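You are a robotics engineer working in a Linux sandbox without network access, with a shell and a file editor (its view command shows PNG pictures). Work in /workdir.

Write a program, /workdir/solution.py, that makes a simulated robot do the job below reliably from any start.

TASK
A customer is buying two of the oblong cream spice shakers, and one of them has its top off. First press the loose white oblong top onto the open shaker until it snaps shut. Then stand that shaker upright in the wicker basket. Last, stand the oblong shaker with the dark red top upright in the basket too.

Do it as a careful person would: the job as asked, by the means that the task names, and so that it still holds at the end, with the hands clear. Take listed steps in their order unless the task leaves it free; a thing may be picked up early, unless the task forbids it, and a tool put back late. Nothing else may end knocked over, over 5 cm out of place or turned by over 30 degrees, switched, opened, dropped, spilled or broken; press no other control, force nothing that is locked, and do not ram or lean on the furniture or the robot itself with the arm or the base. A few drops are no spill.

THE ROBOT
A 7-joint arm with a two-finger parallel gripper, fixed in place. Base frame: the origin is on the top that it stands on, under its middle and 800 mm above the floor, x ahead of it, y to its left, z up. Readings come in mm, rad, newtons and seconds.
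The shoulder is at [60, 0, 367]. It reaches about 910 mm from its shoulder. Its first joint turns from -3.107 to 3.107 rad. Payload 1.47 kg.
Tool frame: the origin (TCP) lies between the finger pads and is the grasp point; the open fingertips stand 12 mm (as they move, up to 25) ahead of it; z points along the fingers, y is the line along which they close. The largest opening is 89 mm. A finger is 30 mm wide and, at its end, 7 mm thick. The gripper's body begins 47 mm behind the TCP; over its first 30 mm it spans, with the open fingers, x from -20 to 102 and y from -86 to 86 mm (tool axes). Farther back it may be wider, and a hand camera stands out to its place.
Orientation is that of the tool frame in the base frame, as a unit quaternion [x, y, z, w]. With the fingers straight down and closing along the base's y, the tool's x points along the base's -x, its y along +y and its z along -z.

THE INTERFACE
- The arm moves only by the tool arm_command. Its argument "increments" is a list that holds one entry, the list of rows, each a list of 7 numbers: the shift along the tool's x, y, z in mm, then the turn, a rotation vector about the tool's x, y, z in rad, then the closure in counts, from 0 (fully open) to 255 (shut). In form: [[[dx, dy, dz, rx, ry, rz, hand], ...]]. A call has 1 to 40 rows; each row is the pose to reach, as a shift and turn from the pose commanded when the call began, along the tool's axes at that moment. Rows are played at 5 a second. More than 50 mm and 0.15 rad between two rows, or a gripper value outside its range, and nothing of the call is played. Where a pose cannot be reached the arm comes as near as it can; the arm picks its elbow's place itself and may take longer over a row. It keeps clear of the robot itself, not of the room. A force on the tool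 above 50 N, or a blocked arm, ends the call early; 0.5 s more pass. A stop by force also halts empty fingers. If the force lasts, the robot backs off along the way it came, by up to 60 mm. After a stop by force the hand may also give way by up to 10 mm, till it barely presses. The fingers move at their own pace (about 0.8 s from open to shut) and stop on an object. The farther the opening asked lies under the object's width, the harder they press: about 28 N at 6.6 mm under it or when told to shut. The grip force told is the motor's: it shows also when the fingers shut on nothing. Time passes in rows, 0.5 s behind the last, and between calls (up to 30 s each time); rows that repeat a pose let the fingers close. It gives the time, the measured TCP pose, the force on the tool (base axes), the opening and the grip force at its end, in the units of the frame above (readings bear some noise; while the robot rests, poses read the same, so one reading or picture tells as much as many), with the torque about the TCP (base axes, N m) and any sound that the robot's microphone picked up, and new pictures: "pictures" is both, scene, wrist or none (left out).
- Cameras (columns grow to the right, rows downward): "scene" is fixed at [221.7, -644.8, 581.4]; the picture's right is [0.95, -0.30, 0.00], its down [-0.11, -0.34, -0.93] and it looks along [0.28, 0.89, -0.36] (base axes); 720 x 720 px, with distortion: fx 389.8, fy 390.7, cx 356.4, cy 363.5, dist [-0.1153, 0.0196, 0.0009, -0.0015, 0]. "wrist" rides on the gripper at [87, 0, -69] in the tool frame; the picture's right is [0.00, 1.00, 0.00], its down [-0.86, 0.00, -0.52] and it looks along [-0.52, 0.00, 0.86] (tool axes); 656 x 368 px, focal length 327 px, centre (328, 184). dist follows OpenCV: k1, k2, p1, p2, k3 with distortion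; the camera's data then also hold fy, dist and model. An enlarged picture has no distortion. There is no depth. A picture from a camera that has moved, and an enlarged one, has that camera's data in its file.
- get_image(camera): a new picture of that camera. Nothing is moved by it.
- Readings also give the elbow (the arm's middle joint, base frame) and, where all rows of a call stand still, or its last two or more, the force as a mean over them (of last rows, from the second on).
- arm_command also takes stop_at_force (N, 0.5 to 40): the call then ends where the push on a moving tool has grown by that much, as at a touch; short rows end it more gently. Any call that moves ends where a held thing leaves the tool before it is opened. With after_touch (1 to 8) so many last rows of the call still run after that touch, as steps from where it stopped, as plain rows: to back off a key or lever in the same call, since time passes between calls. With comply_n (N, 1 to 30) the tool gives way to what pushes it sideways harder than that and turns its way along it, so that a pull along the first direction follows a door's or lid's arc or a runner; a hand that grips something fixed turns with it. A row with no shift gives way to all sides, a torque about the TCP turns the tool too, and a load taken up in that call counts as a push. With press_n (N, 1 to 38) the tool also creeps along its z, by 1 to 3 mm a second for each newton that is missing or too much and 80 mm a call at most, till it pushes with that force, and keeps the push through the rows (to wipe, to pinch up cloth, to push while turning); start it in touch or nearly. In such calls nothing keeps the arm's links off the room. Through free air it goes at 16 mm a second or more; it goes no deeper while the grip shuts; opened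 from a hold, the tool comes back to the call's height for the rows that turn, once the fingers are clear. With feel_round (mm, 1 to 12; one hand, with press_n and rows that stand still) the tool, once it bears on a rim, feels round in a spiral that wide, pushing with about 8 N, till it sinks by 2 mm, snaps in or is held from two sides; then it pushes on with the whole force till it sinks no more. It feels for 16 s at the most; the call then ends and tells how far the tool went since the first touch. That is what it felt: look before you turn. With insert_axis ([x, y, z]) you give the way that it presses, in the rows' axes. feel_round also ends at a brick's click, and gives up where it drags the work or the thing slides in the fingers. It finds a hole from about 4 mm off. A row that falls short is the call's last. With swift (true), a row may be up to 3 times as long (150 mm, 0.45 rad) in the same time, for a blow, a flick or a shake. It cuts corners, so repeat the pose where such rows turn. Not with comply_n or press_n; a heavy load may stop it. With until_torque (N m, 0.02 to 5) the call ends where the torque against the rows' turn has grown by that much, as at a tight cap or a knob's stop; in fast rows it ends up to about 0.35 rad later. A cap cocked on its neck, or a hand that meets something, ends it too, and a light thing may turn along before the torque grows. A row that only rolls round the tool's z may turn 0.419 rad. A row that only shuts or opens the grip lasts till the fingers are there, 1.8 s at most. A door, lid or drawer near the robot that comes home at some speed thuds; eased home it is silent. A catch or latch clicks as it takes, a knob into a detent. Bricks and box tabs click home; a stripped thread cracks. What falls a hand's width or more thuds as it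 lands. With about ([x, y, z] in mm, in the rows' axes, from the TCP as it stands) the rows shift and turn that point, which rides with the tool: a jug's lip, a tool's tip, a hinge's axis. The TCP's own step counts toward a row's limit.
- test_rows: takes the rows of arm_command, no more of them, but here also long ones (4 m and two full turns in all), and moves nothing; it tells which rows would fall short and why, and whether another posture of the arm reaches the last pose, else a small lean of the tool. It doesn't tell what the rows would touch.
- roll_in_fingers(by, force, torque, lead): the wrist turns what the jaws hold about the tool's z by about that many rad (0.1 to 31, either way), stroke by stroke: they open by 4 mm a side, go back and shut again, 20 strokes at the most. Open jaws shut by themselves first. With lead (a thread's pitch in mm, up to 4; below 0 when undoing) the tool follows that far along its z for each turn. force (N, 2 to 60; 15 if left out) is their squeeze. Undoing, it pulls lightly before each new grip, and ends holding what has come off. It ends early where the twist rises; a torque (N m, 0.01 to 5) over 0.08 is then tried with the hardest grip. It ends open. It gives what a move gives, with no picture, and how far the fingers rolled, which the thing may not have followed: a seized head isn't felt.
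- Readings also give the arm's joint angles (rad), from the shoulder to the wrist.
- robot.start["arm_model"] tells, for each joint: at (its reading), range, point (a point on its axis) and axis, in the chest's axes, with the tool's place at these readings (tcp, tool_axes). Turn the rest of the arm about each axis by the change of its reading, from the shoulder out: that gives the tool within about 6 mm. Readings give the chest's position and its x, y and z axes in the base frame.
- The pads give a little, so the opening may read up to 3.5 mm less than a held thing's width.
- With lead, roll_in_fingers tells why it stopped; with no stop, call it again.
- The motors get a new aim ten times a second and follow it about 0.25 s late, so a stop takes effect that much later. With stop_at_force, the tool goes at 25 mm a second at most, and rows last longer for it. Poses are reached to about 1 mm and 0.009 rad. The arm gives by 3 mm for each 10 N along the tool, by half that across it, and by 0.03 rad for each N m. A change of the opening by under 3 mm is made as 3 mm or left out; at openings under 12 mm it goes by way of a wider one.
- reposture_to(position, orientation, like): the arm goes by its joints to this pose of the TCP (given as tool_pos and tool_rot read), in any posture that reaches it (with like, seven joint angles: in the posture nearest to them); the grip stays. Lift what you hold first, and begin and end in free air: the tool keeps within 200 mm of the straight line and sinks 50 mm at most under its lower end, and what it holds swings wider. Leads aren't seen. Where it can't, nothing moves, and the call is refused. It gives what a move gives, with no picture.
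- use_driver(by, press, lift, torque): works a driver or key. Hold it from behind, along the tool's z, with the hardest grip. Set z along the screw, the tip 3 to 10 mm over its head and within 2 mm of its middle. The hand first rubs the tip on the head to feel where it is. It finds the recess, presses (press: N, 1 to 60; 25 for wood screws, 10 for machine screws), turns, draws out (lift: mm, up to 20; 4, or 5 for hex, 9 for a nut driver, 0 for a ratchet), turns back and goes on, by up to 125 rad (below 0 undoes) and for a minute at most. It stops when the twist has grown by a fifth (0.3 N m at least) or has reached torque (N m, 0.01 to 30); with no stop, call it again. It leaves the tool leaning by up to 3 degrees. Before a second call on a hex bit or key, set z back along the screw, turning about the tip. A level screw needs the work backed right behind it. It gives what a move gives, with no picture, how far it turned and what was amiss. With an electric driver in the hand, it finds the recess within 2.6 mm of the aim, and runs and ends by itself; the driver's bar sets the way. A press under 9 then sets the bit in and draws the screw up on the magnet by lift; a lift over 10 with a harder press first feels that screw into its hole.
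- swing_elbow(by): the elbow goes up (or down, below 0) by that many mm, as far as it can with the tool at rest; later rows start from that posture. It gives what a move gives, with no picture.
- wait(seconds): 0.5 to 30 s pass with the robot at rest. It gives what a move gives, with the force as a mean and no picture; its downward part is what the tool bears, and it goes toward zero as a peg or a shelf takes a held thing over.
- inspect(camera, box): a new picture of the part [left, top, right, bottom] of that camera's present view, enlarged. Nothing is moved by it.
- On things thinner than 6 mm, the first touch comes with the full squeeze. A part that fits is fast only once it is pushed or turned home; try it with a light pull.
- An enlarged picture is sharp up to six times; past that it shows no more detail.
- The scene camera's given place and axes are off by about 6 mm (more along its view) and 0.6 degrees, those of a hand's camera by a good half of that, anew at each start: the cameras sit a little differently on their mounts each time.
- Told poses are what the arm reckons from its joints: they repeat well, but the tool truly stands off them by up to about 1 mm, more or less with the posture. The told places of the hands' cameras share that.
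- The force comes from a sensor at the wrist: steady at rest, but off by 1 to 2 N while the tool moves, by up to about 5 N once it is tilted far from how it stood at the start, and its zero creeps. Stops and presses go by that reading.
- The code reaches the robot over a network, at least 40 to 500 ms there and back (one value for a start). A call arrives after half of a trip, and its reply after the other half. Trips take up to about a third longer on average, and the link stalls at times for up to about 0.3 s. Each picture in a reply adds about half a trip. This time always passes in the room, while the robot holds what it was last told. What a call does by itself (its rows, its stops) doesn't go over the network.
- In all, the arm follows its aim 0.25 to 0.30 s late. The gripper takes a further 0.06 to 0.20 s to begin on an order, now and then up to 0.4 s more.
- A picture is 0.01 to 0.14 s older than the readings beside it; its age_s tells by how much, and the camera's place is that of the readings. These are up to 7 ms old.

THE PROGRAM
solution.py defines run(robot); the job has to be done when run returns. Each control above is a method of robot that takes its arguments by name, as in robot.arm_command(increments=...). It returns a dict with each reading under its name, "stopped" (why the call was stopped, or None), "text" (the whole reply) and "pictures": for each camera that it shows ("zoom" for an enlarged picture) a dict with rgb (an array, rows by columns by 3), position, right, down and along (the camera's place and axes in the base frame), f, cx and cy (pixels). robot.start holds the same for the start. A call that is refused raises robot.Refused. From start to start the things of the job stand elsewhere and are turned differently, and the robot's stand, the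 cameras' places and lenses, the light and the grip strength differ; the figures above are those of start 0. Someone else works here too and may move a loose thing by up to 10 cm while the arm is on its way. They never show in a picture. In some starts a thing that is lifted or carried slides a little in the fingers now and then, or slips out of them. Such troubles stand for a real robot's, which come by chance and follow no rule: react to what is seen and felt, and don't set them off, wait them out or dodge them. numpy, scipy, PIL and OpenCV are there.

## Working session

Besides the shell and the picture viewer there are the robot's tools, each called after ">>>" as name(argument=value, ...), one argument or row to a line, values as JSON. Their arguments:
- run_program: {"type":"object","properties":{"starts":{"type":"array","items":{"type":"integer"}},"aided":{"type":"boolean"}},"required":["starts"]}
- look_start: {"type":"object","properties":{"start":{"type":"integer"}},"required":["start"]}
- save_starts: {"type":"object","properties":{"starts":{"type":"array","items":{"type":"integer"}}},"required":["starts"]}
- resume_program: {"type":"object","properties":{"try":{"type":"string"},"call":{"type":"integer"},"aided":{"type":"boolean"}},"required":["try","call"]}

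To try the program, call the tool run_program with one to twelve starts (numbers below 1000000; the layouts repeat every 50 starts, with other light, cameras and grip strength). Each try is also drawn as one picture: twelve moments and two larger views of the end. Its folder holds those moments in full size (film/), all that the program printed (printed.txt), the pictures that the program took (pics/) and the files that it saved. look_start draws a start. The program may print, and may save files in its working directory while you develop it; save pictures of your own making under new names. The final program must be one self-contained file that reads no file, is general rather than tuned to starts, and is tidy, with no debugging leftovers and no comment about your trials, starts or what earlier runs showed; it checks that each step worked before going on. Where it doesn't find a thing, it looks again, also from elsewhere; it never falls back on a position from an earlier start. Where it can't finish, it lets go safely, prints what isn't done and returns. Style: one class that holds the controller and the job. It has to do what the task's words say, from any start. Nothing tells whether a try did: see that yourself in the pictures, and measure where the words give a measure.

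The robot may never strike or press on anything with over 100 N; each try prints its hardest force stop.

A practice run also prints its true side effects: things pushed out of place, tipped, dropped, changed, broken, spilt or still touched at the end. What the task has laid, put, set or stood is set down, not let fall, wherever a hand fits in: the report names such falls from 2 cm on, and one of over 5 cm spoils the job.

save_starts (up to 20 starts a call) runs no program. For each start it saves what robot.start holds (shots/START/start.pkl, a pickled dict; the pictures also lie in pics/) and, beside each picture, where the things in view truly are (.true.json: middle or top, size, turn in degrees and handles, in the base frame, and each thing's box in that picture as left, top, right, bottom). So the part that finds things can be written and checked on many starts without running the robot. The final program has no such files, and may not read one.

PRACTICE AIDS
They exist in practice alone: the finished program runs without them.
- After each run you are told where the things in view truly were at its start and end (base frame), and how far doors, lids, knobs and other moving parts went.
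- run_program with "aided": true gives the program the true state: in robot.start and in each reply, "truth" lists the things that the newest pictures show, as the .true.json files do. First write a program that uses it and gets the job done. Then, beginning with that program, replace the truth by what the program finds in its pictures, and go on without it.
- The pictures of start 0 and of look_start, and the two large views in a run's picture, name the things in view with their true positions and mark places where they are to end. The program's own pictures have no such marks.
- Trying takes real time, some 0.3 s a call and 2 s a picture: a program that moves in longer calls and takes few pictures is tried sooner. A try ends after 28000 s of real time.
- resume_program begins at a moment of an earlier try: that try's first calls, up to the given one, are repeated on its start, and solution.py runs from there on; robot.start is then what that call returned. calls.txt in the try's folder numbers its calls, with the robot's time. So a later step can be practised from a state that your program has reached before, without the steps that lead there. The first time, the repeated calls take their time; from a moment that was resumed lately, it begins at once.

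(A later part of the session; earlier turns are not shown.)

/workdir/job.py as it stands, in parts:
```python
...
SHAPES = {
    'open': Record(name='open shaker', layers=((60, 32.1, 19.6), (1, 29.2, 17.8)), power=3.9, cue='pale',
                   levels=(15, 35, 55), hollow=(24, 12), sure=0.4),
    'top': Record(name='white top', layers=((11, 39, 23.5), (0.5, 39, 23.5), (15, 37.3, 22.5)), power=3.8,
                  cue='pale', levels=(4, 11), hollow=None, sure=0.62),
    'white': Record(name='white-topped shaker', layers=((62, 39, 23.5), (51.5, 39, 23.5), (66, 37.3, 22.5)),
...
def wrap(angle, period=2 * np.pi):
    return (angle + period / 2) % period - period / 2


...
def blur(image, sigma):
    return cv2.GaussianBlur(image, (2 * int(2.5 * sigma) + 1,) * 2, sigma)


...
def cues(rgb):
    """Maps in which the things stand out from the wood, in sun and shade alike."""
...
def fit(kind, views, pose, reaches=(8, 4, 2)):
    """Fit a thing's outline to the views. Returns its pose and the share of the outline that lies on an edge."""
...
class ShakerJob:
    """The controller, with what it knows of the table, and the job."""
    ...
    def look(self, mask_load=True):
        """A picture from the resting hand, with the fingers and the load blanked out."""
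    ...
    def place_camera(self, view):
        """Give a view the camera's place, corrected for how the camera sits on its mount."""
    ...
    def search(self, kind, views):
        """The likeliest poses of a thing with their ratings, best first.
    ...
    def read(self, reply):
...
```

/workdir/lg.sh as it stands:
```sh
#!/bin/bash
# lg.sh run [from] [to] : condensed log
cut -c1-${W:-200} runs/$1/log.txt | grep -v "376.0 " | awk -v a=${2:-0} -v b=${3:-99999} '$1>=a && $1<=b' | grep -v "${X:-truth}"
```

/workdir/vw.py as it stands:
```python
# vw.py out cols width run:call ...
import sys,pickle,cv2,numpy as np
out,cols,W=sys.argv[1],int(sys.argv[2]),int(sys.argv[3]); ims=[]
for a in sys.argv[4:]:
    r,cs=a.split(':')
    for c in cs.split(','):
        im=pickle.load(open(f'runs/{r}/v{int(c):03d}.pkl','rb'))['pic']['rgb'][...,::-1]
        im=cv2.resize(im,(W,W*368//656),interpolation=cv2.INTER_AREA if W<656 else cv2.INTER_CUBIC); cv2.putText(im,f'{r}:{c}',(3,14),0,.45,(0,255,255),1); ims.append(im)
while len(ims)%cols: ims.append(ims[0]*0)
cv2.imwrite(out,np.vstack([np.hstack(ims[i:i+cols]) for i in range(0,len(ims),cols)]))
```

>>> run_program(
  starts=[322,300,301,314,320,328,333,337],
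)

```text
start 322: the program ran to its end; ended at 336 s after 196 calls; force stops 0; side effects: none; picture: runs/049_start322/film.png
truly, at the start (base frame, mm): paprika-labeled shaker middle [860.0, -107.0, 30.0], turned 26.0 degrees; wicker basket middle [580.0, -36.0, 41.0], turned -109.0 degrees; pepper-labeled shaker middle [270.0, 20.0, 30.0], turned -90.0 degrees; pepper-labeled shaker flap middle [270.0, -4.0, 65.0], turned to -0.0 degrees (shut 0.0, open 120.0); pepper-labeled shaker top middle [270.0, 20.0, 59.0], turned -90.0 degrees; coin middle [455.0, 160.0, 1.0], turned -20.0 degrees; coin middle [500.0, 160.0, 1.0], turned -90.0 degrees; scale power switch middle [598.0, 164.0, 22.0], slid to 0.0 (shut 0.0, open 8.0); sponge middle [360.0, 180.0, 16.0]
truly, at the end (base frame, mm): paprika-labeled shaker middle [591.0, 3.0, 37.0], turned -17.0 degrees; wicker basket middle [580.0, -36.0, 41.0], turned -109.0 degrees; pepper-labeled shaker middle [566.0, -77.0, 37.0], turned 162.0 degrees; pepper-labeled shaker flap middle [544.0, -70.0, 72.0], turned to -0.0 degrees (shut 0.0, open 120.0); pepper-labeled shaker top middle [566.0, -77.0, 66.0], turned 162.0 degrees; paprika-labeled shaker flap middle [573.0, 9.0, 72.0], turned to -0.0 degrees (shut 0.0, open 120.0); paprika-labeled shaker top middle [591.0, 3.0, 66.0], turned 162.0 degrees; scale power switch middle [598.0, 164.0, 22.0], slid to 0.0 (shut 0.0, open 8.0); coin middle [500.0, 160.0, 1.0], turned -90.0 degrees; coin middle [455.0, 160.0, 1.0], turned -20.0 degrees; kitchen scale tare button middle [720.0, 164.0, 19.0], slid to -0.0 (shut 0.0, open 2.0); sponge middle [360.0, 180.0, 16.0]; kitchen scale middle [665.0, 250.0, 9.0], turned 0.0 degrees
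truly, parts that move: pepper-labeled shaker flap turns from 0 (shut) to 120 (open) degrees: -0 at the start, -0 to -0 on the way, -0 at the end; scale power switch slides from 0 (shut) to 8 (open) mm: 0 at the start, 0 to 0 on the way, 0 at the end; paprika-labeled shaker flap turns from 0 (shut) to 120 (open) degrees: -0 at the start, -0 to -0 on the way, -0 at the end; salt-labeled shaker flap turns from 0 (shut) to 120 (open) degrees: -0 at the start, -0 to -0 on the way, -0 at the end; kitchen scale tare button slides from 0 (shut) to 2 (open) mm: -0 at the start, -0 to -0 on the way, -0 at the end; cash box key turns from 0 (shut) to 90 (open) degrees: 0 at the start, 0 to 0 on the way, 0 at the end; dial turns from 0 (shut) to 355 (open) degrees: 0 at the start, 0 to 0 on the way, 0 at the end; cash box lid turns from 0 (shut) to 105 (open) degrees: -0 at the start, -0 to -0 on the way, -0 at the end
Done.
calls 196 time 335.6

start 300: the program ran to its end; ended at 444 s after 237 calls; force stops 0; side effects: none; picture: runs/049_start300/film.png
truly, at the start (base frame, mm): paprika-labeled shaker middle [819.0, 143.0, 30.0], turned -41.0 degrees; wicker basket middle [459.0, -37.0, 41.0], turned 90.0 degrees; pepper-labeled shaker middle [270.0, 20.0, 30.0], turned -90.0 degrees; pepper-labeled shaker top middle [270.0, 20.0, 59.0], turned -90.0 degrees; pepper-labeled shaker flap middle [270.0, -4.0, 65.0], turned to -0.0 degrees (shut 0.0, open 120.0); coin middle [455.0, 160.0, 1.0], turned -20.0 degrees; coin middle [500.0, 160.0, 1.0], turned -90.0 degrees; sponge middle [360.0, 180.0, 16.0]; spray bottle trigger middle [314.0, 386.0, 225.0], turned to -0.0 degrees (shut 0.0, open 20.0); scale power switch middle [598.0, 164.0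, 22.0], slid to 0.0 (shut 0.0, open 8.0); rubber stamp middle [460.0, 270.0, 39.0], turned 0.0 degrees; spray bottle middle [320.0, 350.0, 135.0], turned -80.0 degrees; kitchen scale tare button middle [720.0, 164.0, 19.0], slid to -0.0 (shut 0.0, open 2.0); marker cap middle [449.0, 339.0, 10.0], turned 8.0 degrees; kitchen scale middle [665.0, 250.0, 9.0], turned 0.0 degrees
truly, at the end (base frame, mm): paprika-labeled shaker middle [456.0, -79.0, 37.0], turned -1.0 degrees; wicker basket middle [459.0, -37.0, 41.0], turned 90.0 degrees; pepper-labeled shaker middle [437.0, 14.0, 37.0], turned -159.0 degrees; pepper-labeled shaker flap middle [415.0, 6.0, 72.0], turned to -0.0 degrees (shut 0.0, open 120.0); pepper-labeled shaker top middle [437.0, 14.0, 66.0], turned -159.0 degrees; paprika-labeled shaker flap middle [474.0, -80.0, 72.0], turned to -0.0 degrees (shut 0.0, open 120.0); paprika-labeled shaker top middle [456.0, -79.0, 66.0], turned -1.0 degrees; coin middle [455.0, 160.0, 1.0], turned -20.0 degrees; coin middle [500.0, 160.0, 1.0], turned -90.0 degrees; sponge middle [360.0, 180.0, 16.0]; scale power switch middle [598.0, 164.0, 22.0], slid to 0.0 (shut 0.0, open 8.0); rubber stamp middle [460.0, 270.0, 39.0], turned 0.0 degrees; kitchen scale tare button middle [720.0, 164.0, 19.0], slid to -0.0 (shut 0.0, open 2.0); spray bottle middle [320.0, 350.0, 135.0], turned -80.0 degrees; kitchen scale middle [665.0, 250.0, 9.0], turned 0.0 degrees; marker cap middle [449.0, 339.0, 10.0], turned 8.0 degrees
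truly, parts that move: pepper-labeled shaker flap turns from 0 (shut) to 120 (open) degrees: -0 at the start, -0 to -0 on the way, -0 at the end; spray bottle trigger turns from 0 (shut) to 20 (open) degrees: -0 at the start, -0 to -0 on the way, -0 at the end; scale power switch slides from 0 (shut) to 8 (open) mm: 0 at the start, 0 to 0 on the way, 0 at the end; kitchen scale tare button slides from 0 (shut) to 2 (open) mm: -0 at the start, -0 to -0 on the way, -0 at the end; paprika-labeled shaker flap turns from 0 (shut) to 120 (open) degrees: -0 at the start, -0 to -0 on the way, -0 at the end; salt-labeled shaker flap turns from 0 (shut) to 120 (open) degrees: -0 at the start, -0 to -0 on the way, -0 at the end; cash box key turns from 0 (shut) to 90 (open) degrees: 0 at the start, 0 to 0 on the way, 0 at the end; dial turns from 0 (shut) to 355 (open) degrees: 0 at the start, 0 to 0 on the way, 0 at the end
Trouble: the open shaker is not where it was
Done.
calls 237 time 443.9

start 301: the program ran to its end; ended at 397 s after 233 calls; force stops 0; side effects: none; picture: runs/049_start301/film.png
truly, at the start (base frame, mm): paprika-labeled shaker middle [876.0, -88.0, 30.0], turned 89.0 degrees; wicker basket middle [476.0, -172.0, 41.0], turned 171.0 degrees; pepper-labeled shaker middle [220.0, -130.0, 30.0], turned -90.0 degrees; pepper-labeled shaker flap middle [220.0, -154.0, 65.0], turned to -0.0 degrees (shut 0.0, open 120.0); pepper-labeled shaker top middle [220.0, -130.0, 59.0], turned -90.0 degrees
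truly, at the end (base frame, mm): paprika-labeled shaker middle [516.0, -180.0, 37.0], turned 79.0 degrees; wicker basket middle [476.0, -172.0, 41.0], turned 171.0 degrees; pepper-labeled shaker middle [432.0, -166.0, 37.0], turned -100.0 degrees; pepper-labeled shaker flap middle [428.0, -189.0, 72.0], turned to -0.0 degrees (shut 0.0, open 120.0); pepper-labeled shaker top middle [432.0, -166.0, 66.0], turned -100.0 degrees; paprika-labeled shaker flap middle [519.0, -161.0, 72.0], turned to -0.0 degrees (shut 0.0, open 120.0); paprika-labeled shaker top middle [516.0, -180.0, 66.0], turned 80.0 degrees; coin middle [450.0, 10.0, 1.0], turned -90.0 degrees; coin middle [405.0, 10.0, 1.0], turned -20.0 degrees; scale power switch middle [548.0, 14.0, 22.0], slid to 0.0 (shut 0.0, open 8.0); sponge middle [310.0, 30.0, 16.0]; rubber stamp middle [410.0, 120.0, 39.0], turned 0.0 degrees; kitchen scale tare button middle [670.0, 14.0, 19.0], slid to -0.0 (shut 0.0, open 2.0); kitchen scale middle [615.0, 100.0, 9.0], turned 0.0 degrees; marker cap middle [399.0, 189.0, 10.0], turned 8.0 degrees; spray bottle middle [270.0, 200.0, 135.0], turned -80.0 degrees
truly, parts that move: pepper-labeled shaker flap turns from 0 (shut) to 120 (open) degrees: -0 at the start, -0 to -0 on the way, -0 at the end; scale power switch slides from 0 (shut) to 8 (open) mm: 0 at the start, 0 to 0 on the way, 0 at the end; kitchen scale tare button slides from 0 (shut) to 2 (open) mm: -0 at the start, -0 to -0 on the way, -0 at the end; paprika-labeled shaker flap turns from 0 (shut) to 120 (open) degrees: -0 at the start, -0 to -0 on the way, -0 at the end; salt-labeled shaker flap turns from 0 (shut) to 120 (open) degrees: -0 at the start, -0 to -0 on the way, -0 at the end; dial turns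 from 0 (shut) to 355 (open) degrees: 0 at the start, 0 to 0 on the way, 0 at the end; spray bottle trigger turns from 0 (shut) to 20 (open) degrees: -0 at the start, -0 to -0 on the way, -0 at the end; cash box key turns from 0 (shut) to 90 (open) degrees: 0 at the start, 0 to 0 on the way, 0 at the end
Trouble: missed the open shaker
Done.
calls 233 time 396.6

start 314: the program ran to its end; ended at 352 s after 194 calls; force stops 0; side effects: none; picture: runs/049_start314/film.png
truly, at the start (base frame, mm): paprika-labeled shaker middle [785.0, -119.0, 30.0], turned -70.0 degrees; wicker basket middle [500.0, 0.0, 41.0], turned 0.0 degrees; pepper-labeled shaker middle [270.0, 20.0, 30.0], turned -90.0 degrees; spray bottle trigger middle [314.0, 386.0, 225.0], turned to -0.0 degrees (shut 0.0, open 20.0); spray bottle middle [320.0, 350.0, 135.0], turned -80.0 degrees; sponge middle [360.0, 180.0, 16.0]; rubber stamp middle [460.0, 270.0, 39.0], turned 0.0 degrees; pepper-labeled shaker top middle [270.0, 20.0, 59.0], turned -90.0 degrees; pepper-labeled shaker flap middle [270.0, -4.0, 65.0], turned to -0.0 degrees (shut 0.0, open 120.0); coin middle [455.0, 160.0, 1.0], turned -20.0 degrees; coin middle [500.0, 160.0, 1.0], turned -90.0 degrees; marker cap middle [449.0, 339.0, 10.0], turned 8.0 degrees; scale power switch middle [598.0, 164.0, 22.0], slid to 0.0 (shut 0.0, open 8.0); marker pen middle [442.0, 390.0, 9.0], turned 8.0 degrees; ink pad middle [190.0, 310.0, 7.0], turned -90.0 degrees
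truly, at the end (base frame, mm): paprika-labeled shaker middle [540.0, 0.0, 37.0], turned -90.0 degrees; wicker basket middle [500.0, 0.0, 41.0], turned 0.0 degrees; pepper-labeled shaker middle [455.0, -2.0, 37.0], turned 91.0 degrees; pepper-labeled shaker flap middle [455.0, 22.0, 72.0], turned to -0.0 degrees (shut 0.0, open 120.0); pepper-labeled shaker top middle [455.0, -2.0, 66.0], turned 91.0 degrees; paprika-labeled shaker flap middle [540.0, 18.0, 72.0], turned to -0.0 degrees (shut 0.0, open 120.0); paprika-labeled shaker top middle [540.0, 0.0, 66.0], turned 90.0 degrees; coin middle [455.0, 160.0, 1.0], turned -20.0 degrees; coin middle [500.0, 160.0, 1.0], turned -90.0 degrees; sponge middle [360.0, 180.0, 16.0]; scale power switch middle [598.0, 164.0, 22.0], slid to 0.0 (shut 0.0, open 8.0); rubber stamp middle [460.0, 270.0, 39.0], turned 0.0 degrees; kitchen scale middle [665.0, 250.0, 9.0], turned 0.0 degrees; marker cap middle [449.0, 339.0, 10.0], turned 8.0 degrees; spray bottle middle [320.0, 350.0, 135.0], turned -80.0 degrees; spray bottle trigger middle [314.0, 386.0, 225.0], turned to -0.0 degrees (shut 0.0, open 20.0)
truly, parts that move: spray bottle trigger turns from 0 (shut) to 20 (open) degrees: -0 at the start, -0 to -0 on the way, -0 at the end; pepper-labeled shaker flap turns from 0 (shut) to 120 (open) degrees: -0 at the start, -0 to -0 on the way, -0 at the end; scale power switch slides from 0 (shut) to 8 (open) mm: 0 at the start, 0 to 0 on the way, 0 at the end; paprika-labeled shaker flap turns from 0 (shut) to 120 (open) degrees: -0 at the start, -0 to -0 on the way, -0 at the end; salt-labeled shaker flap turns from 0 (shut) to 120 (open) degrees: -0 at the start, -0 to -0 on the way, -0 at the end; kitchen scale tare button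 slides from 0 (shut) to 2 (open) mm: -0 at the start, -0 to -0 on the way, -0 at the end; cash box key turns from 0 (shut) to 90 (open) degrees: 0 at the start, 0 to 0 on the way, 0 at the end; dial turns from 0 (shut) to 355 (open) degrees: 0 at the start, 0 to 0 on the way, 0 at the end
Done.
calls 194 time 351.6

start 320: the program ran to its end; ended at 281 s after 164 calls; force stops 0; side effects: none; picture: runs/049_start320/film.png
truly, at the start (base frame, mm): paprika-labeled shaker middle [660.0, -45.0, 30.0], turned 76.0 degrees; wicker basket middle [487.0, -42.0, 41.0], turned 78.0 degrees; pepper-labeled shaker middle [270.0, 20.0, 30.0], turned -90.0 degrees; pepper-labeled shaker flap middle [270.0, -4.0, 65.0], turned to -0.0 degrees (shut 0.0, open 120.0); pepper-labeled shaker top middle [270.0, 20.0, 59.0], turned -90.0 degrees; coin middle [455.0, 160.0, 1.0], turned -20.0 degrees; sponge middle [360.0, 180.0, 16.0]; coin middle [500.0, 160.0, 1.0], turned -90.0 degrees; scale power switch middle [598.0, 164.0, 22.0], slid to 0.0 (shut 0.0, open 8.0); rubber stamp middle [460.0, 270.0, 39.0], turned 0.0 degrees; spray bottle trigger middle [314.0, 386.0, 225.0], turned to -0.0 degrees (shut 0.0, open 20.0); spray bottle middle [320.0, 350.0, 135.0], turned -80.0 degrees
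truly, at the end (base frame, mm): paprika-labeled shaker middle [476.0, -84.0, 37.0], turned -11.0 degrees; wicker basket middle [487.0, -42.0, 41.0], turned 78.0 degrees; pepper-labeled shaker middle [493.0, -2.0, 37.0], turned 168.0 degrees; pepper-labeled shaker flap middle [470.0, 3.0, 72.0], turned to -0.0 degrees (shut 0.0, open 120.0); pepper-labeled shaker top middle [493.0, -2.0, 66.0], turned 168.0 degrees; paprika-labeled shaker flap middle [458.0, -80.0, 72.0], turned to -0.0 degrees (shut 0.0, open 120.0); paprika-labeled shaker top middle [476.0, -84.0, 66.0], turned 168.0 degrees; coin middle [455.0, 160.0, 1.0], turned -20.0 degrees; coin middle [500.0, 160.0, 1.0], turned -90.0 degrees; scale power switch middle [598.0, 164.0, 22.0], slid to 0.0 (shut 0.0, open 8.0); sponge middle [360.0, 180.0, 16.0]; rubber stamp middle [460.0, 270.0, 39.0], turned 0.0 degrees; kitchen scale tare button middle [720.0, 164.0, 19.0], slid to -0.0 (shut 0.0, open 2.0); kitchen scale middle [665.0, 250.0, 9.0], turned 0.0 degrees; marker cap middle [449.0, 339.0, 10.0], turned 8.0 degrees; spray bottle middle [320.0, 350.0, 135.0], turned -80.0 degrees
truly, parts that move: pepper-labeled shaker flap turns from 0 (shut) to 120 (open) degrees: -0 at the start, -0 to -0 on the way, -0 at the end; scale power switch slides from 0 (shut) to 8 (open) mm: 0 at the start, 0 to 0 on the way, 0 at the end; spray bottle trigger turns from 0 (shut) to 20 (open) degrees: -0 at the start, -0 to -0 on the way, -0 at the end; paprika-labeled shaker flap turns from 0 (shut) to 120 (open) degrees: -0 at the start, -0 to -0 on the way, -0 at the end; salt-labeled shaker flap turns from 0 (shut) to 120 (open) degrees: -0 at the start, -0 to -0 on the way, -0 at the end; kitchen scale tare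 button slides from 0 (shut) to 2 (open) mm: -0 at the start, -0 to -0 on the way, -0 at the end; cash box key turns from 0 (shut) to 90 (open) degrees: 0 at the start, 0 to 0 on the way, 0 at the end; dial turns from 0 (shut) to 355 (open) degrees: 0 at the start, 0 to 0 on the way, 0 at the end
Done.
calls 164 time 280.9

start 328: the program ran to its end; ended at 346 s after 191 calls; force stops 0; side effects: none; picture: runs/049_start328/film.png
truly, at the start (base frame, mm): paprika-labeled shaker middle [772.0, -80.0, 30.0], turned 108.0 degrees; wicker basket middle [534.0, -51.0, 41.0], turned -162.0 degrees; pepper-labeled shaker middle [270.0, 20.0, 30.0], turned -90.0 degrees; pepper-labeled shaker flap middle [270.0, -4.0, 65.0], turned to -0.0 degrees (shut 0.0, open 120.0); pepper-labeled shaker top middle [270.0, 20.0, 59.0], turned -90.0 degrees
truly, at the end (base frame, mm): paprika-labeled shaker middle [573.0, -38.0, 37.0], turned 106.0 degrees; wicker basket middle [534.0, -51.0, 41.0], turned -162.0 degrees; pepper-labeled shaker middle [493.0, -64.0, 37.0], turned 107.0 degrees; pepper-labeled shaker flap middle [486.0, -42.0, 72.0], turned to -0.0 degrees (shut 0.0, open 120.0); pepper-labeled shaker top middle [493.0, -64.0, 66.0], turned 107.0 degrees; paprika-labeled shaker flap middle [568.0, -21.0, 72.0], turned to -0.0 degrees (shut 0.0, open 120.0); paprika-labeled shaker top middle [573.0, -38.0, 66.0], turned 106.0 degrees; coin middle [455.0, 160.0, 1.0], turned -20.0 degrees; coin middle [500.0, 160.0, 1.0], turned -90.0 degrees; scale power switch middle [598.0, 164.0, 22.0], slid to 0.0 (shut 0.0, open 8.0); sponge middle [360.0, 180.0, 16.0]; rubber stamp middle [460.0, 270.0, 39.0], turned 0.0 degrees; kitchen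 scale middle [665.0, 250.0, 9.0], turned 0.0 degrees
truly, parts that move: pepper-labeled shaker flap turns from 0 (shut) to 120 (open) degrees: -0 at the start, -0 to -0 on the way, -0 at the end; scale power switch slides from 0 (shut) to 8 (open) mm: 0 at the start, 0 to 0 on the way, 0 at the end; paprika-labeled shaker flap turns from 0 (shut) to 120 (open) degrees: -0 at the start, -0 to -0 on the way, -0 at the end; salt-labeled shaker flap turns from 0 (shut) to 120 (open) degrees: -0 at the start, -0 to -0 on the way, -0 at the end; kitchen scale tare button slides from 0 (shut) to 2 (open) mm: -0 at the start, -0 to -0 on the way, -0 at the end; cash box key turns from 0 (shut) to 90 (open) degrees: 0 at the start, 0 to 0 on the way, 0 at the end; dial turns from 0 (shut) to 355 (open) degrees: 0 at the start, 0 to 0 on the way, 0 at the end; cash box lid turns from 0 (shut) to 105 (open) degrees: -0 at the start, -0 to -0 on the way, -0 at the end
Done.
calls 191 time 345.8

start 333: the program ran to its end; ended at 324 s after 206 calls; force stops 0; side effects: none; picture: runs/049_start333/film.png
truly, at the start (base frame, mm): paprika-labeled shaker middle [676.0, 45.0, 30.0], turned 96.0 degrees; wicker basket middle [482.0, -58.0, 41.0], turned 4.0 degrees; pepper-labeled shaker middle [270.0, 20.0, 30.0], turned -90.0 degrees; pepper-labeled shaker flap middle [270.0, -4.0, 65.0], turned to -0.0 degrees (shut 0.0, open 120.0); pepper-labeled shaker top middle [270.0, 20.0, 59.0], turned -90.0 degrees; coin middle [455.0, 160.0, 1.0], turned -20.0 degrees; coin middle [500.0, 160.0, 1.0], turned -90.0 degrees; sponge middle [360.0, 180.0, 16.0]; scale power switch middle [598.0, 164.0, 22.0], slid to 0.0 (shut 0.0, open 8.0)
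truly, at the end (base frame, mm): paprika-labeled shaker middle [523.0, -57.0, 37.0], turned 91.0 degrees; wicker basket middle [482.0, -58.0, 41.0], turned 4.0 degrees; pepper-labeled shaker middle [440.0, -61.0, 37.0], turned 93.0 degrees; pepper-labeled shaker flap middle [438.0, -37.0, 72.0], turned to -0.0 degrees (shut 0.0, open 120.0); pepper-labeled shaker top middle [440.0, -61.0, 66.0], turned 93.0 degrees; paprika-labeled shaker flap middle [522.0, -38.0, 72.0], turned to -0.0 degrees (shut 0.0, open 120.0); paprika-labeled shaker top middle [523.0, -57.0, 66.0], turned 91.0 degrees; coin middle [455.0, 160.0, 1.0], turned -20.0 degrees; coin middle [500.0, 160.0, 1.0], turned -90.0 degrees; sponge middle [360.0, 180.0, 16.0]; scale power switch middle [598.0, 164.0, 22.0], slid to 0.0 (shut 0.0, open 8.0); rubber stamp middle [460.0, 270.0, 39.0], turned 0.0 degrees; kitchen scale tare button middle [720.0, 164.0, 19.0], slid to -0.0 (shut 0.0, open 2.0); kitchen scale middle [665.0, 250.0, 9.0], turned 0.0 degrees; spray bottle middle [320.0, 350.0, 135.0], turned -80.0 degrees; marker cap middle [449.0, 339.0, 10.0], turned 8.0 degrees
truly, parts that move: pepper-labeled shaker flap turns from 0 (shut) to 120 (open) degrees: -0 at the start, -0 to -0 on the way, -0 at the end; scale power switch slides from 0 (shut) to 8 (open) mm: 0 at the start, 0 to 0 on the way, 0 at the end; paprika-labeled shaker flap turns from 0 (shut) to 120 (open) degrees: -0 at the start, -0 to -0 on the way, -0 at the end; salt-labeled shaker flap turns from 0 (shut) to 120 (open) degrees: -0 at the start, -0 to -0 on the way, -0 at the end; kitchen scale tare button slides from 0 (shut) to 2 (open) mm: -0 at the start, -0 to -0 on the way, -0 at the end; spray bottle trigger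 turns from 0 (shut) to 20 (open) degrees: -0 at the start, -0 to -0 on the way, -0 at the end; cash box key turns from 0 (shut) to 90 (open) degrees: 0 at the start, 0 to 0 on the way, 0 at the end; dial turns from 0 (shut) to 355 (open) degrees: 0 at the start, 0 to 0 on the way, 0 at the end
Trouble: the white top slipped out of the fingers
Done.
calls 206 time 324.4

start 337: the program ran to its end; ended at 275 s after 157 calls; force stops 0; side effects: none; picture: runs/049_start337/film.png
truly, at the start (base frame, mm): paprika-labeled shaker middle [686.0, 0.0, 30.0], turned -172.0 degrees; wicker basket middle [476.0, -28.0, 41.0], turned 168.0 degrees; pepper-labeled shaker middle [270.0, 20.0, 30.0], turned -90.0 degrees; spray bottle middle [320.0, 350.0, 135.0], turned -80.0 degrees; rubber stamp middle [460.0, 270.0, 39.0], turned 0.0 degrees; sponge middle [360.0, 180.0, 16.0]; coin middle [455.0, 160.0, 1.0], turned -20.0 degrees; coin middle [500.0, 160.0, 1.0], turned -90.0 degrees; pepper-labeled shaker top middle [270.0, 20.0, 59.0], turned -90.0 degrees; marker cap middle [449.0, 339.0, 10.0], turned 8.0 degrees; pepper-labeled shaker flap middle [270.0, -4.0, 65.0], turned to -0.0 degrees (shut 0.0, open 120.0); scale power switch middle [598.0, 164.0, 22.0], slid to 0.0 (shut 0.0, open 8.0); marker pen middle [442.0, 390.0, 9.0], turned 8.0 degrees; ink pad middle [190.0, 310.0, 7.0], turned -90.0 degrees; kitchen scale middle [665.0, 250.0, 9.0], turned 0.0 degrees; kitchen scale tare button middle [720.0, 164.0, 19.0], slid to -0.0 (shut 0.0, open 2.0)
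truly, at the end (base frame, mm): paprika-labeled shaker middle [514.0, -39.0, 37.0], turned -103.0 degrees; wicker basket middle [476.0, -28.0, 41.0], turned 168.0 degrees; pepper-labeled shaker middle [433.0, -20.0, 37.0], turned -103.0 degrees; pepper-labeled shaker flap middle [428.0, -43.0, 72.0], turned to -0.0 degrees (shut 0.0, open 120.0); pepper-labeled shaker top middle [433.0, -20.0, 66.0], turned -103.0 degrees; paprika-labeled shaker flap middle [510.0, -57.0, 72.0], turned to -0.0 degrees (shut 0.0, open 120.0); paprika-labeled shaker top middle [514.0, -39.0, 66.0], turned -103.0 degrees; coin middle [455.0, 160.0, 1.0], turned -20.0 degrees; coin middle [500.0, 160.0, 1.0], turned -90.0 degrees; sponge middle [360.0, 180.0, 16.0]; rubber stamp middle [460.0, 270.0, 39.0], turned 0.0 degrees; kitchen scale middle [665.0, 250.0, 9.0], turned 0.0 degrees; spray bottle middle [320.0, 350.0, 135.0], turned -80.0 degrees
truly, parts that move: pepper-labeled shaker flap turns from 0 (shut) to 120 (open) degrees: -0 at the start, -0 to -0 on the way, -0 at the end; scale power switch slides from 0 (shut) to 8 (open) mm: 0 at the start, 0 to 0 on the way, 0 at the end; kitchen scale tare button slides from 0 (shut) to 2 (open) mm: -0 at the start, -0 to -0 on the way, -0 at the end; paprika-labeled shaker flap turns from 0 (shut) to 120 (open) degrees: -0 at the start, -0 to -0 on the way, -0 at the end; salt-labeled shaker flap turns from 0 (shut) to 120 (open) degrees: -0 at the start, -0 to -0 on the way, -0 at the end; cash box key turns from 0 (shut) to 90 (open) degrees: 0 at the start, 0 to 0 on the way, 0 at the end; dial turns from 0 (shut) to 355 (open) degrees: 0 at the start, 0 to 0 on the way, 0 at the end; cash box lid turns from 0 (shut) to 105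 (open) degrees: -0 at the start, -0 to -0 on the way, -0 at the end
Done.
calls 157 time 274.7
```

```bash
cd /workdir && python3 sm.py 049 34; W=230 X='truth' ./lg.sh 049_start300 203 240; ls runs/049_start300/v2*.pkl
```

```text
049_start300 >open !35:the open shaker is not where i >open >top th1.78 th1.87 aim(q.99,.67) s+0.3 p-0.2 snap30 | lowq [(0.12, 'open', '35'), (0.37, 'basket', '220'), (0.38, 'basket', '187')]
049_start301 >open !36:missed the open shaker') >open >top th0.08 th0.22 aim(q.99,.63) 106/477@140 108/443@141 108/442@142 106/441@143 108/443@144 108/443@145 s+0.4 104/435@146 104/435@147 107/449@148 104/475@149 105/475@150 104/475@151 103/472@152 103/472@153 103/472@154 107/452@155 108/453@156 106/451@157 108/452@158 108/453@159 p-0.0 105/444@160 105/444@161 snap22 107/445@162 107/446@163 | lowq [(0.08, 'open', '35'), (0.63, 'top', '139'), (0.74, 'basket', '189')]
049_start314 >open >top th0.30 th0.09 aim(q.98,.52) s+0.1 p+0.1 snap30 | lowq [(0.52, 'top', '105'), (0.76, 'basket', '59'), (0.77, 'basket', '139')]
049_start320 >top th1.06 th0.82 aim(q.99,.97) s-0.0 p+0.1 snap22 UNW | lowq [(0.6, 'basket', '151'), (0.79, 'basket', '120'), (0.82, 'basket', '140')]
049_start322 >open >top th0.18 93/465@79 th-0.07 aim(q.99,.98) s+0.5 p+0.2 snap14 UNW | lowq [(0.6, 'basket', '151'), (0.68, 'basket', '192'), (0.71, 'basket', '160')]
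049_start328 >open >top th0.42 th0.41 aim(q.98,.55) s+0.2 p-0.0 snap22 | lowq [(0.55, 'top', '101'), (0.71, 'basket', '178'), (0.76, 'basket', '147')]
049_start333 >top th0.68 !42:the white top slipped out of t th1.03 aim(q.99,.67) s+6.7 aim(q.99,.53) s-0.7 p-0.3 snap30 SHORT190 | lowq [(0.53, 'top', '107'), (0.67, 'top', '96'), (0.79, 'basket', '193')]
049_start337 >top th-0.10 th0.14 aim(q.99,.97) s+0.4 p-0.1 snap14 | lowq [(0.75, 'basket', '104'), (0.76, 'basket', '124'), (0.76, 'basket', '133')]
 203  379.6     fit white [456.4 -82.1 7.0 -0.02] -> [456.3 -81.0 7.0 -0.02] -1.4deg q=0.98
 203  379.6 stand_in_basket red
 203  379.6   locate red
 203  379.6     travel [336.2 27.5 193.8 0.10 0.03]
 206  383.8     fit red [270.1 20.9 0.00 1.56] -> [271.5 19.8 0.00 1.56] 89.5deg q=0.98
 206  383.8   pick red
 206  383.8     locate basket
 206  383.8       travel [499.5 -42.5 309.3 -0.10 0.29]
 209  388.7       fit basket [457.4 -38.4 0.00 1.56] -> [457.4 -38.0 0.00 1.56] 89.3deg q=0.62
 209  388.7     travel [271.5 19.8 145.1 1.56 0.00]
 212  395.9     fit red [271.5 19.8 0.00 1.56] -> [272.2 20.9 0.00 1.56] 89.6deg q=0.95
 215  400.8     fit red [272.2 20.9 0.00 1.56] -> [272.0 20.7 0.00 1.56] 89.6deg q=0.87
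 216  403.3     *  {'stop_at_force': 6} tcp [272.0, 20.9, 72.4] F [0.4, 0.1, 0.9] w 70.7 
 217  405.3    = pick {kind=red, pose=[271.5 19.8 70.1 1.56 0.00], lean=0.00, width=47.00, yaw=0, opening=71.00, offset=[0.09 0.15 70.5], square=True, cost=0.07} 
 217  405.3   site_in_basket
 217  405.3     travel [457.8 4.18 172.5 -0.01 0.00]
 220  412.1     fit basket [457.4 -38.0 0.00 1.56] -> [456.5 -38.3 0.00 1.58] 90.5deg q=0.37
 222  415.8     travel [439.7 13.9 172.5 0.36 0.00]
 224  420.2      q [0.88 -0.02 -0.84 2.56 -0.03 0.60 -0.30]
 224  420.2    = site_in_basket {place=[439.8 13.7 7.0], pose=[439.7 13.9 77.5 0.36 0.00], enclosed=True} 
 224  420.2   put_down {place=[439.8 13.7 7.0], pose=[439.7 13.9 77.5 0.36 0.00], enclosed=True}
 225  424.4     *  {'stop_at_force': 4} tcp [439.6, 14.3, 93.5] F [0.8, -0.3, 0.7] w 47.4 
 226  427.1     *  {'stop_at_force': 3} tcp [439.8, 14.4, 79.7] F [0.8, 0.2, 1.2] w 47.4 stopped in row 9: the force on the tool changed by as much as was asked; the commanded pos
 230  433.6   locate basket
 230  433.6     travel [496.8 -28.3 309.3 -0.06 0.29]
 233  438.3     fit basket [454.5 -25.6 0.00 1.93] -> [457.2 -38.5 0.00 1.56] 89.5deg q=0.66
 233  438.3   locate red
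 233  438.3     travel [446.2 14.0 181.3 0.04 0.29]
 236  442.6     fit red [439.8 13.7 7.0 0.35] -> [437.0 13.1 7.0 0.36] 20.6deg q=0.88
 236  442.6 let_go
runs/049_start300/v200.pkl
runs/049_start300/v203.pkl
runs/049_start300/v206.pkl
runs/049_start300/v209.pkl
runs/049_start300/v212.pkl
runs/049_start300/v215.pkl
runs/049_start300/v220.pkl
runs/049_start300/v222.pkl
runs/049_start300/v233.pkl
runs/049_start300/v236.pkl
```

```bash
cd /workdir && grep "fit basket" runs/049_start300/log.txt | cut -c1-130; python3 vw.py /tmp/a.png 3 600 049_start300:187,189,209,220,222,236
```

```text
  30   63.8         fit basket [456.8 -38.4 0.00 1.56] -> [457.0 -38.7 0.00 1.56] 89.2deg q=0.64
  65  137.8         fit basket [457.0 -38.3 0.00 1.57] -> [456.8 -38.3 0.00 1.56] 89.4deg q=0.63
  93  191.9           fit basket [456.8 -38.3 0.00 1.56] -> [456.5 -38.1 0.00 1.56] 89.3deg q=0.62
 120  237.3         fit basket [456.5 -38.1 0.00 1.56] -> [456.9 -38.2 0.00 1.56] 89.5deg q=0.63
 173  325.2       fit basket [456.9 -38.2 0.00 1.56] -> [457.2 -38.4 0.00 1.56] 89.5deg q=0.63
 187  349.7     fit basket [457.2 -38.4 0.00 1.56] -> [458.5 -38.1 0.00 1.52] 87.1deg q=0.38
 200  375.3     fit basket [457.4 -40.1 0.00 1.55] -> [457.4 -38.4 0.00 1.56] 89.5deg q=0.61
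 209  388.7       fit basket [457.4 -38.4 0.00 1.56] -> [457.4 -38.0 0.00 1.56] 89.3deg q=0.62
 220  412.1     fit basket [457.4 -38.0 0.00 1.56] -> [456.5 -38.3 0.00 1.58] 90.5deg q=0.37
 233  438.3     fit basket [454.5 -25.6 0.00 1.93] -> [457.2 -38.5 0.00 1.56] 89.5deg q=0.66
```

View /tmp/a.png

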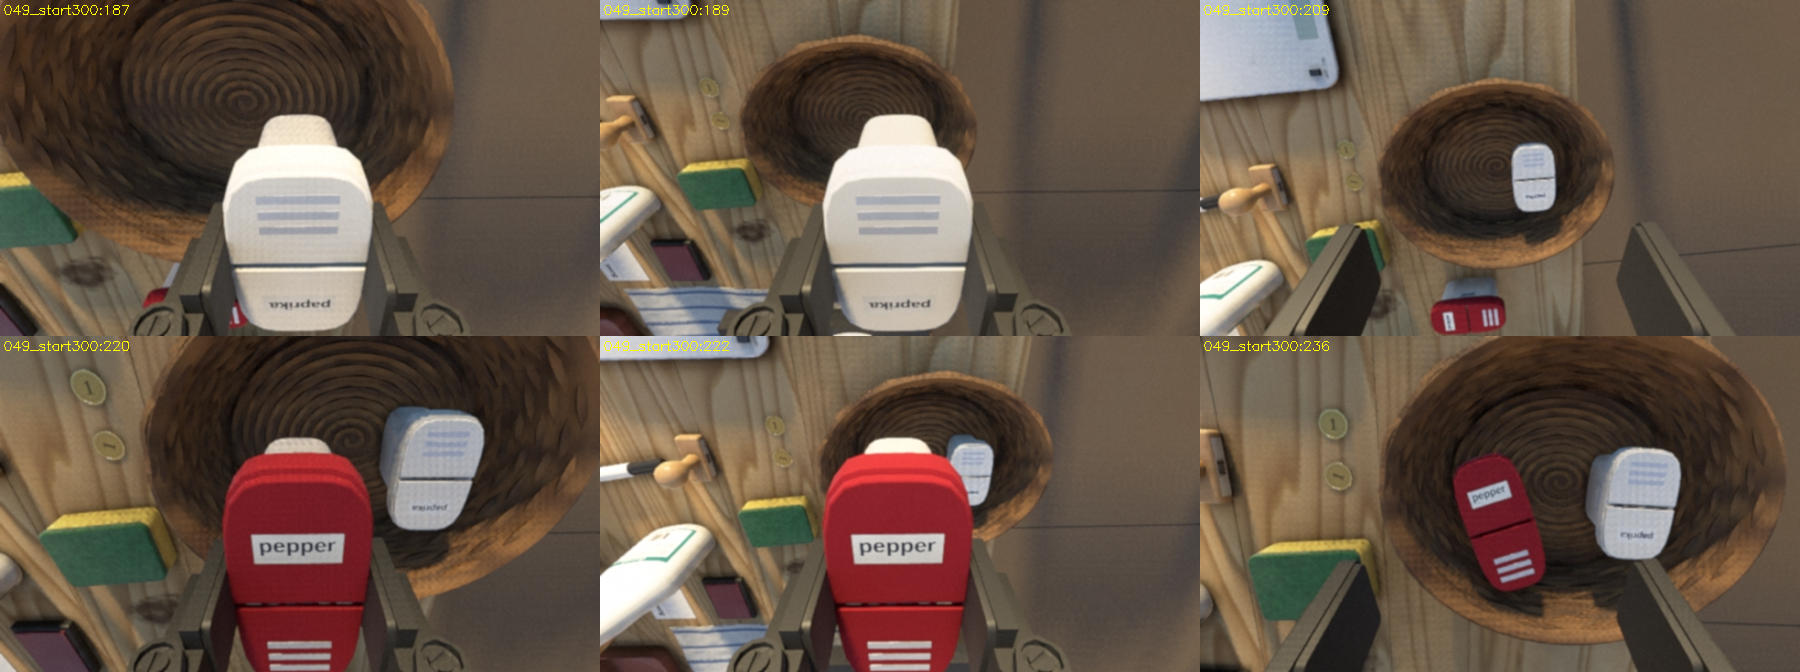

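```bash
cd /workdir && nproc && cat > bk.py <<'EOF'
import re,glob,pickle,sys,numpy as np,cv2, job as S
from multiprocessing import Pool
def items():
    out=[]
    for d in sorted(glob.glob('runs/0[2-4]*_start*')):
        if int(d[5:8])<28: continue
        try: L=open(d+'/log.txt').read().splitlines()
        except: continue
        F=[]
        for i,l in enumerate(L):
            m=re.search(r'fit basket .*-> \[(.*?)\].*q=([\d.]+)',l)
            if m:
                f='%s/v%03d.pkl'%(d,int(l.split()[0]))
                try: v=pickle.load(open(f,'rb'))
                except: continue
                F.append((f,np.array(m[1].split(),float),v['held'] is not None))
        P=np.array([p for f,p,h in F if not h])
        if len(P) and np.ptp(P[:,:2],axis=0).max()<6:
            p=P[0].copy(); p[:2]=np.median(P[:,:2],0)
            seen=set()
            for f,_,h in F:
                if h or len(seen)<2: out.append((f,p,h))
                if not h: seen.add(f)
    return out
def load(f):
    d=pickle.load(open(f,'rb'))
    j=S.ShakerJob.__new__(S.ShakerJob); j.mount=d['mount']; j.table_height=d['th']; j.tcp=d['p']; j.tool=d['R']; j.width=d['w']; j.held=d['held']; j.closure=0
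    j.command=lambda *a,**k:{'pictures':{'wrist':d['pic']}}
    return j,j.look()
CUES={'old':(0,0,-1),'a':(1,-1,-1),'b':(2,-2,-1),'c':(1,0,-2),'d':(3,-3,-1),'e':(2,-1.5,-1.2),'f':(4,-4,-.7),'g':(2.5,-2,-1)}
def one(it):
    f,p,h=it; j,v=load(f); rgb=np.log(v.picture['rgb'].astype(np.float32)+6); hid=np.isnan(v.cues['dark']); res=[]
    rng=np.random.default_rng(len(f)+int(f[-7:-4]))
    offs=[np.r_[r*np.cos(a),r*np.sin(a),0,0] for r,a in zip(rng.uniform(25,100,4),rng.uniform(0,6.28,4))]
    for w in CUES.values():
        c=S.blur(rgb@np.float32(w),1.5); c[hid]=np.nan; v.cues[S.SHAPES['basket'].cue]=c
        reach=(2,) if h else (12,8,4,2)
        pp,q=S.fit('basket',[v],p+[1,-1,0,0.02],reach)
        bad=[S.fit('basket',[v],p+o,reach) for o in offs]
        res.append((q,np.linalg.norm((pp-p)[:2]),abs(S.wrap(pp[3]-p[3],np.pi)),max([b[1] for b in bad if np.linalg.norm((b[0]-p)[:2])>12]+[0])))
    return res
if __name__=='__main__':
    I=items(); print(len(I))
    with Pool() as pool: R=np.array(pool.map(one,I))
    H=np.array([h for _,_,h in I]); np.set_printoptions(suppress=True,precision=2)
    for name,sel in (('locate',~H),('held',H)):
        print(name,sel.sum())
        for k,c in enumerate(CUES):
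            r=R[sel,k]; print(' ',c,'q pct0,2,10,50',np.percentile(r[:,0],[0,2,10,50]),'err 90,100',np.percentile(r[:,1],[90,100]),np.percentile(r[:,2],[90,100]),'bad 50,90,100',np.percentile(r[:,3],[50,90,100]))
EOF
OMP_NUM_THREADS=1 timeout 560 python3 bk.py
```

```text
2
204
locate 102
  old q pct0,2,10,50 [0.63 0.69 0.74 0.78] err 90,100 [0.48 0.89] [0.01 0.03] bad 50,90,100 [0.33 0.42 0.52]
  a q pct0,2,10,50 [0.78 0.78 0.83 0.86] err 90,100 [0.75 1.07] [0.02 0.03] bad 50,90,100 [0.34 0.44 0.5 ]
  b q pct0,2,10,50 [0.84 0.85 0.86 0.89] err 90,100 [1.01 1.86] [0.02 0.06] bad 50,90,100 [0.36 0.44 0.54]
  c q pct0,2,10,50 [0.83 0.83 0.85 0.88] err 90,100 [1.24 1.7 ] [0.03 0.06] bad 50,90,100 [0.35 0.44 0.48]
  d q pct0,2,10,50 [0.85 0.86 0.87 0.9 ] err 90,100 [1.51 2.05] [0.03 0.1 ] bad 50,90,100 [0.37 0.48 0.63]
  e q pct0,2,10,50 [0.78 0.82 0.84 0.87] err 90,100 [1.74 2.25] [0.04 0.11] bad 50,90,100 [0.3 0.4 0.5]
  f q pct0,2,10,50 [0.85 0.86 0.87 0.9 ] err 90,100 [1.94 2.56] [0.05 0.12] bad 50,90,100 [0.35 0.43 0.6 ]
  g q pct0,2,10,50 [0.75 0.78 0.81 0.86] err 90,100 [2.15 2.7 ] [0.05 0.12] bad 50,90,100 [0.27 0.37 0.51]
held 102
  old q pct0,2,10,50 [0.38 0.55 0.68 0.81] err 90,100 [2.59 3.84] [0.05 0.1 ] bad 50,90,100 [0.3  0.39 0.46]
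  a q pct0,2,10,50 [0.5  0.62 0.74 0.86] err 90,100 [2.52 3.82] [0.05 0.1 ] bad 50,90,100 [0.32 0.41 0.49]
  b q pct0,2,10,50 [0.66 0.72 0.79 0.88] err 90,100 [2.62 3.83] [0.04 0.09] bad 50,90,100 [0.33 0.43 0.52]
  c q pct0,2,10,50 [0.65 0.69 0.79 0.87] err 90,100 [2.56 3.76] [0.04 0.1 ] bad 50,90,100 [0.33 0.42 0.51]
  d q pct0,2,10,50 [0.74 0.76 0.82 0.89] err 90,100 [2.62 3.84] [0.05 0.09] bad 50,90,100 [0.36 0.45 0.55]
  e q pct0,2,10,50 [0.65 0.71 0.77 0.86] err 90,100 [2.58 3.82] [0.05 0.09] bad 50,90,100 [0.3  0.39 0.47]
  f q pct0,2,10,50 [0.74 0.78 0.82 0.88] err 90,100 [2.61 3.83] [0.05 0.1 ] bad 50,90,100 [0.34 0.43 0.51]
  g q pct0,2,10,50 [0.64 0.7  0.73 0.84] err 90,100 [2.68 3.81] [0.05 0.09] bad 50,90,100 [0.28 0.36 0.45]
```

```bash
cd /workdir && cat > bk2.py <<'EOF'
import re,glob,pickle,sys,numpy as np,cv2, job as S
from multiprocessing import Pool
from bk import load
CUES={'old':(0,0,-1),'b':(2,-2,-1),'d':(3,-3,-1)}
def one(d):
    st=sorted(glob.glob(d+'/state*.pkl'),key=lambda s:int(re.findall(r'state(\d+)',s)[0]))
    if not st: return
    n=int(re.findall(r'state(\d+)',st[0])[0]); s=pickle.load(open(st[0],'rb'))
    if 'basket' not in s['things']: return
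    views=[]
    for f in sorted(glob.glob(d+'/v*.pkl')):
        if int(f[-7:-4])<=n:
            j,v=load(f); j.mount=s['mount']; j.place_camera(v); views.append(v)
    j.origin,j.size,j.things=s['origin'],s['size'],{}
    hid=[np.isnan(v.cues['dark']) for v in views]; p=s['things']['basket']; res=[]
    for w in CUES.values():
        for v,h in zip(views,hid):
            c=S.blur(np.log(v.picture['rgb'].astype(np.float32)+6)@np.float32(w),1.5); c[h]=np.nan; v.cues[S.SHAPES['basket'].cue]=c
        R=j.search('basket',views)
        good=[(r,q) for r,q in R if np.linalg.norm((q-p)[:2])<20]; bad=[r for r,q in R if np.linalg.norm((q-p)[:2])>=20]
        res.append((good[0][0] if good else 0,max(bad+[0]),np.linalg.norm((good[0][1]-p)[:2]) if good else 99))
    return d,res
if __name__=='__main__':
    D=[d for d in sorted(glob.glob('runs/0[2-4]*_start*')) if int(d[5:8])>=28]
    with Pool() as pool: O=[o for o in pool.map(one,D) if o]
    R=np.array([r for _,r in O]); np.set_printoptions(suppress=True,precision=2); print(len(R))
    for k,c in enumerate(CUES):
        r=R[:,k]; print(c,'good 0,10,50',np.percentile(r[:,0],[0,10,50]),'bad 50,90,100',np.percentile(r[:,1],[50,90,100]),'err',np.percentile(r[:,2],[50,100]),O[r[:,0].argmin()][0])
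EOF
OMP_NUM_THREADS=1 timeout 575 python3 bk2.py
```

```text
55
old good 0,10,50 [0.51 0.57 0.62] bad 50,90,100 [0.13 0.16 0.17] err [0. 0.] runs/049_start322
b good 0,10,50 [0.71 0.76 0.81] bad 50,90,100 [0.18 0.19 0.2 ] err [0.47 4.98] runs/049_start322
d good 0,10,50 [0.78 0.81 0.85] bad 50,90,100 [0.19 0.2  0.22] err [0.63 5.15] runs/049_start322
```

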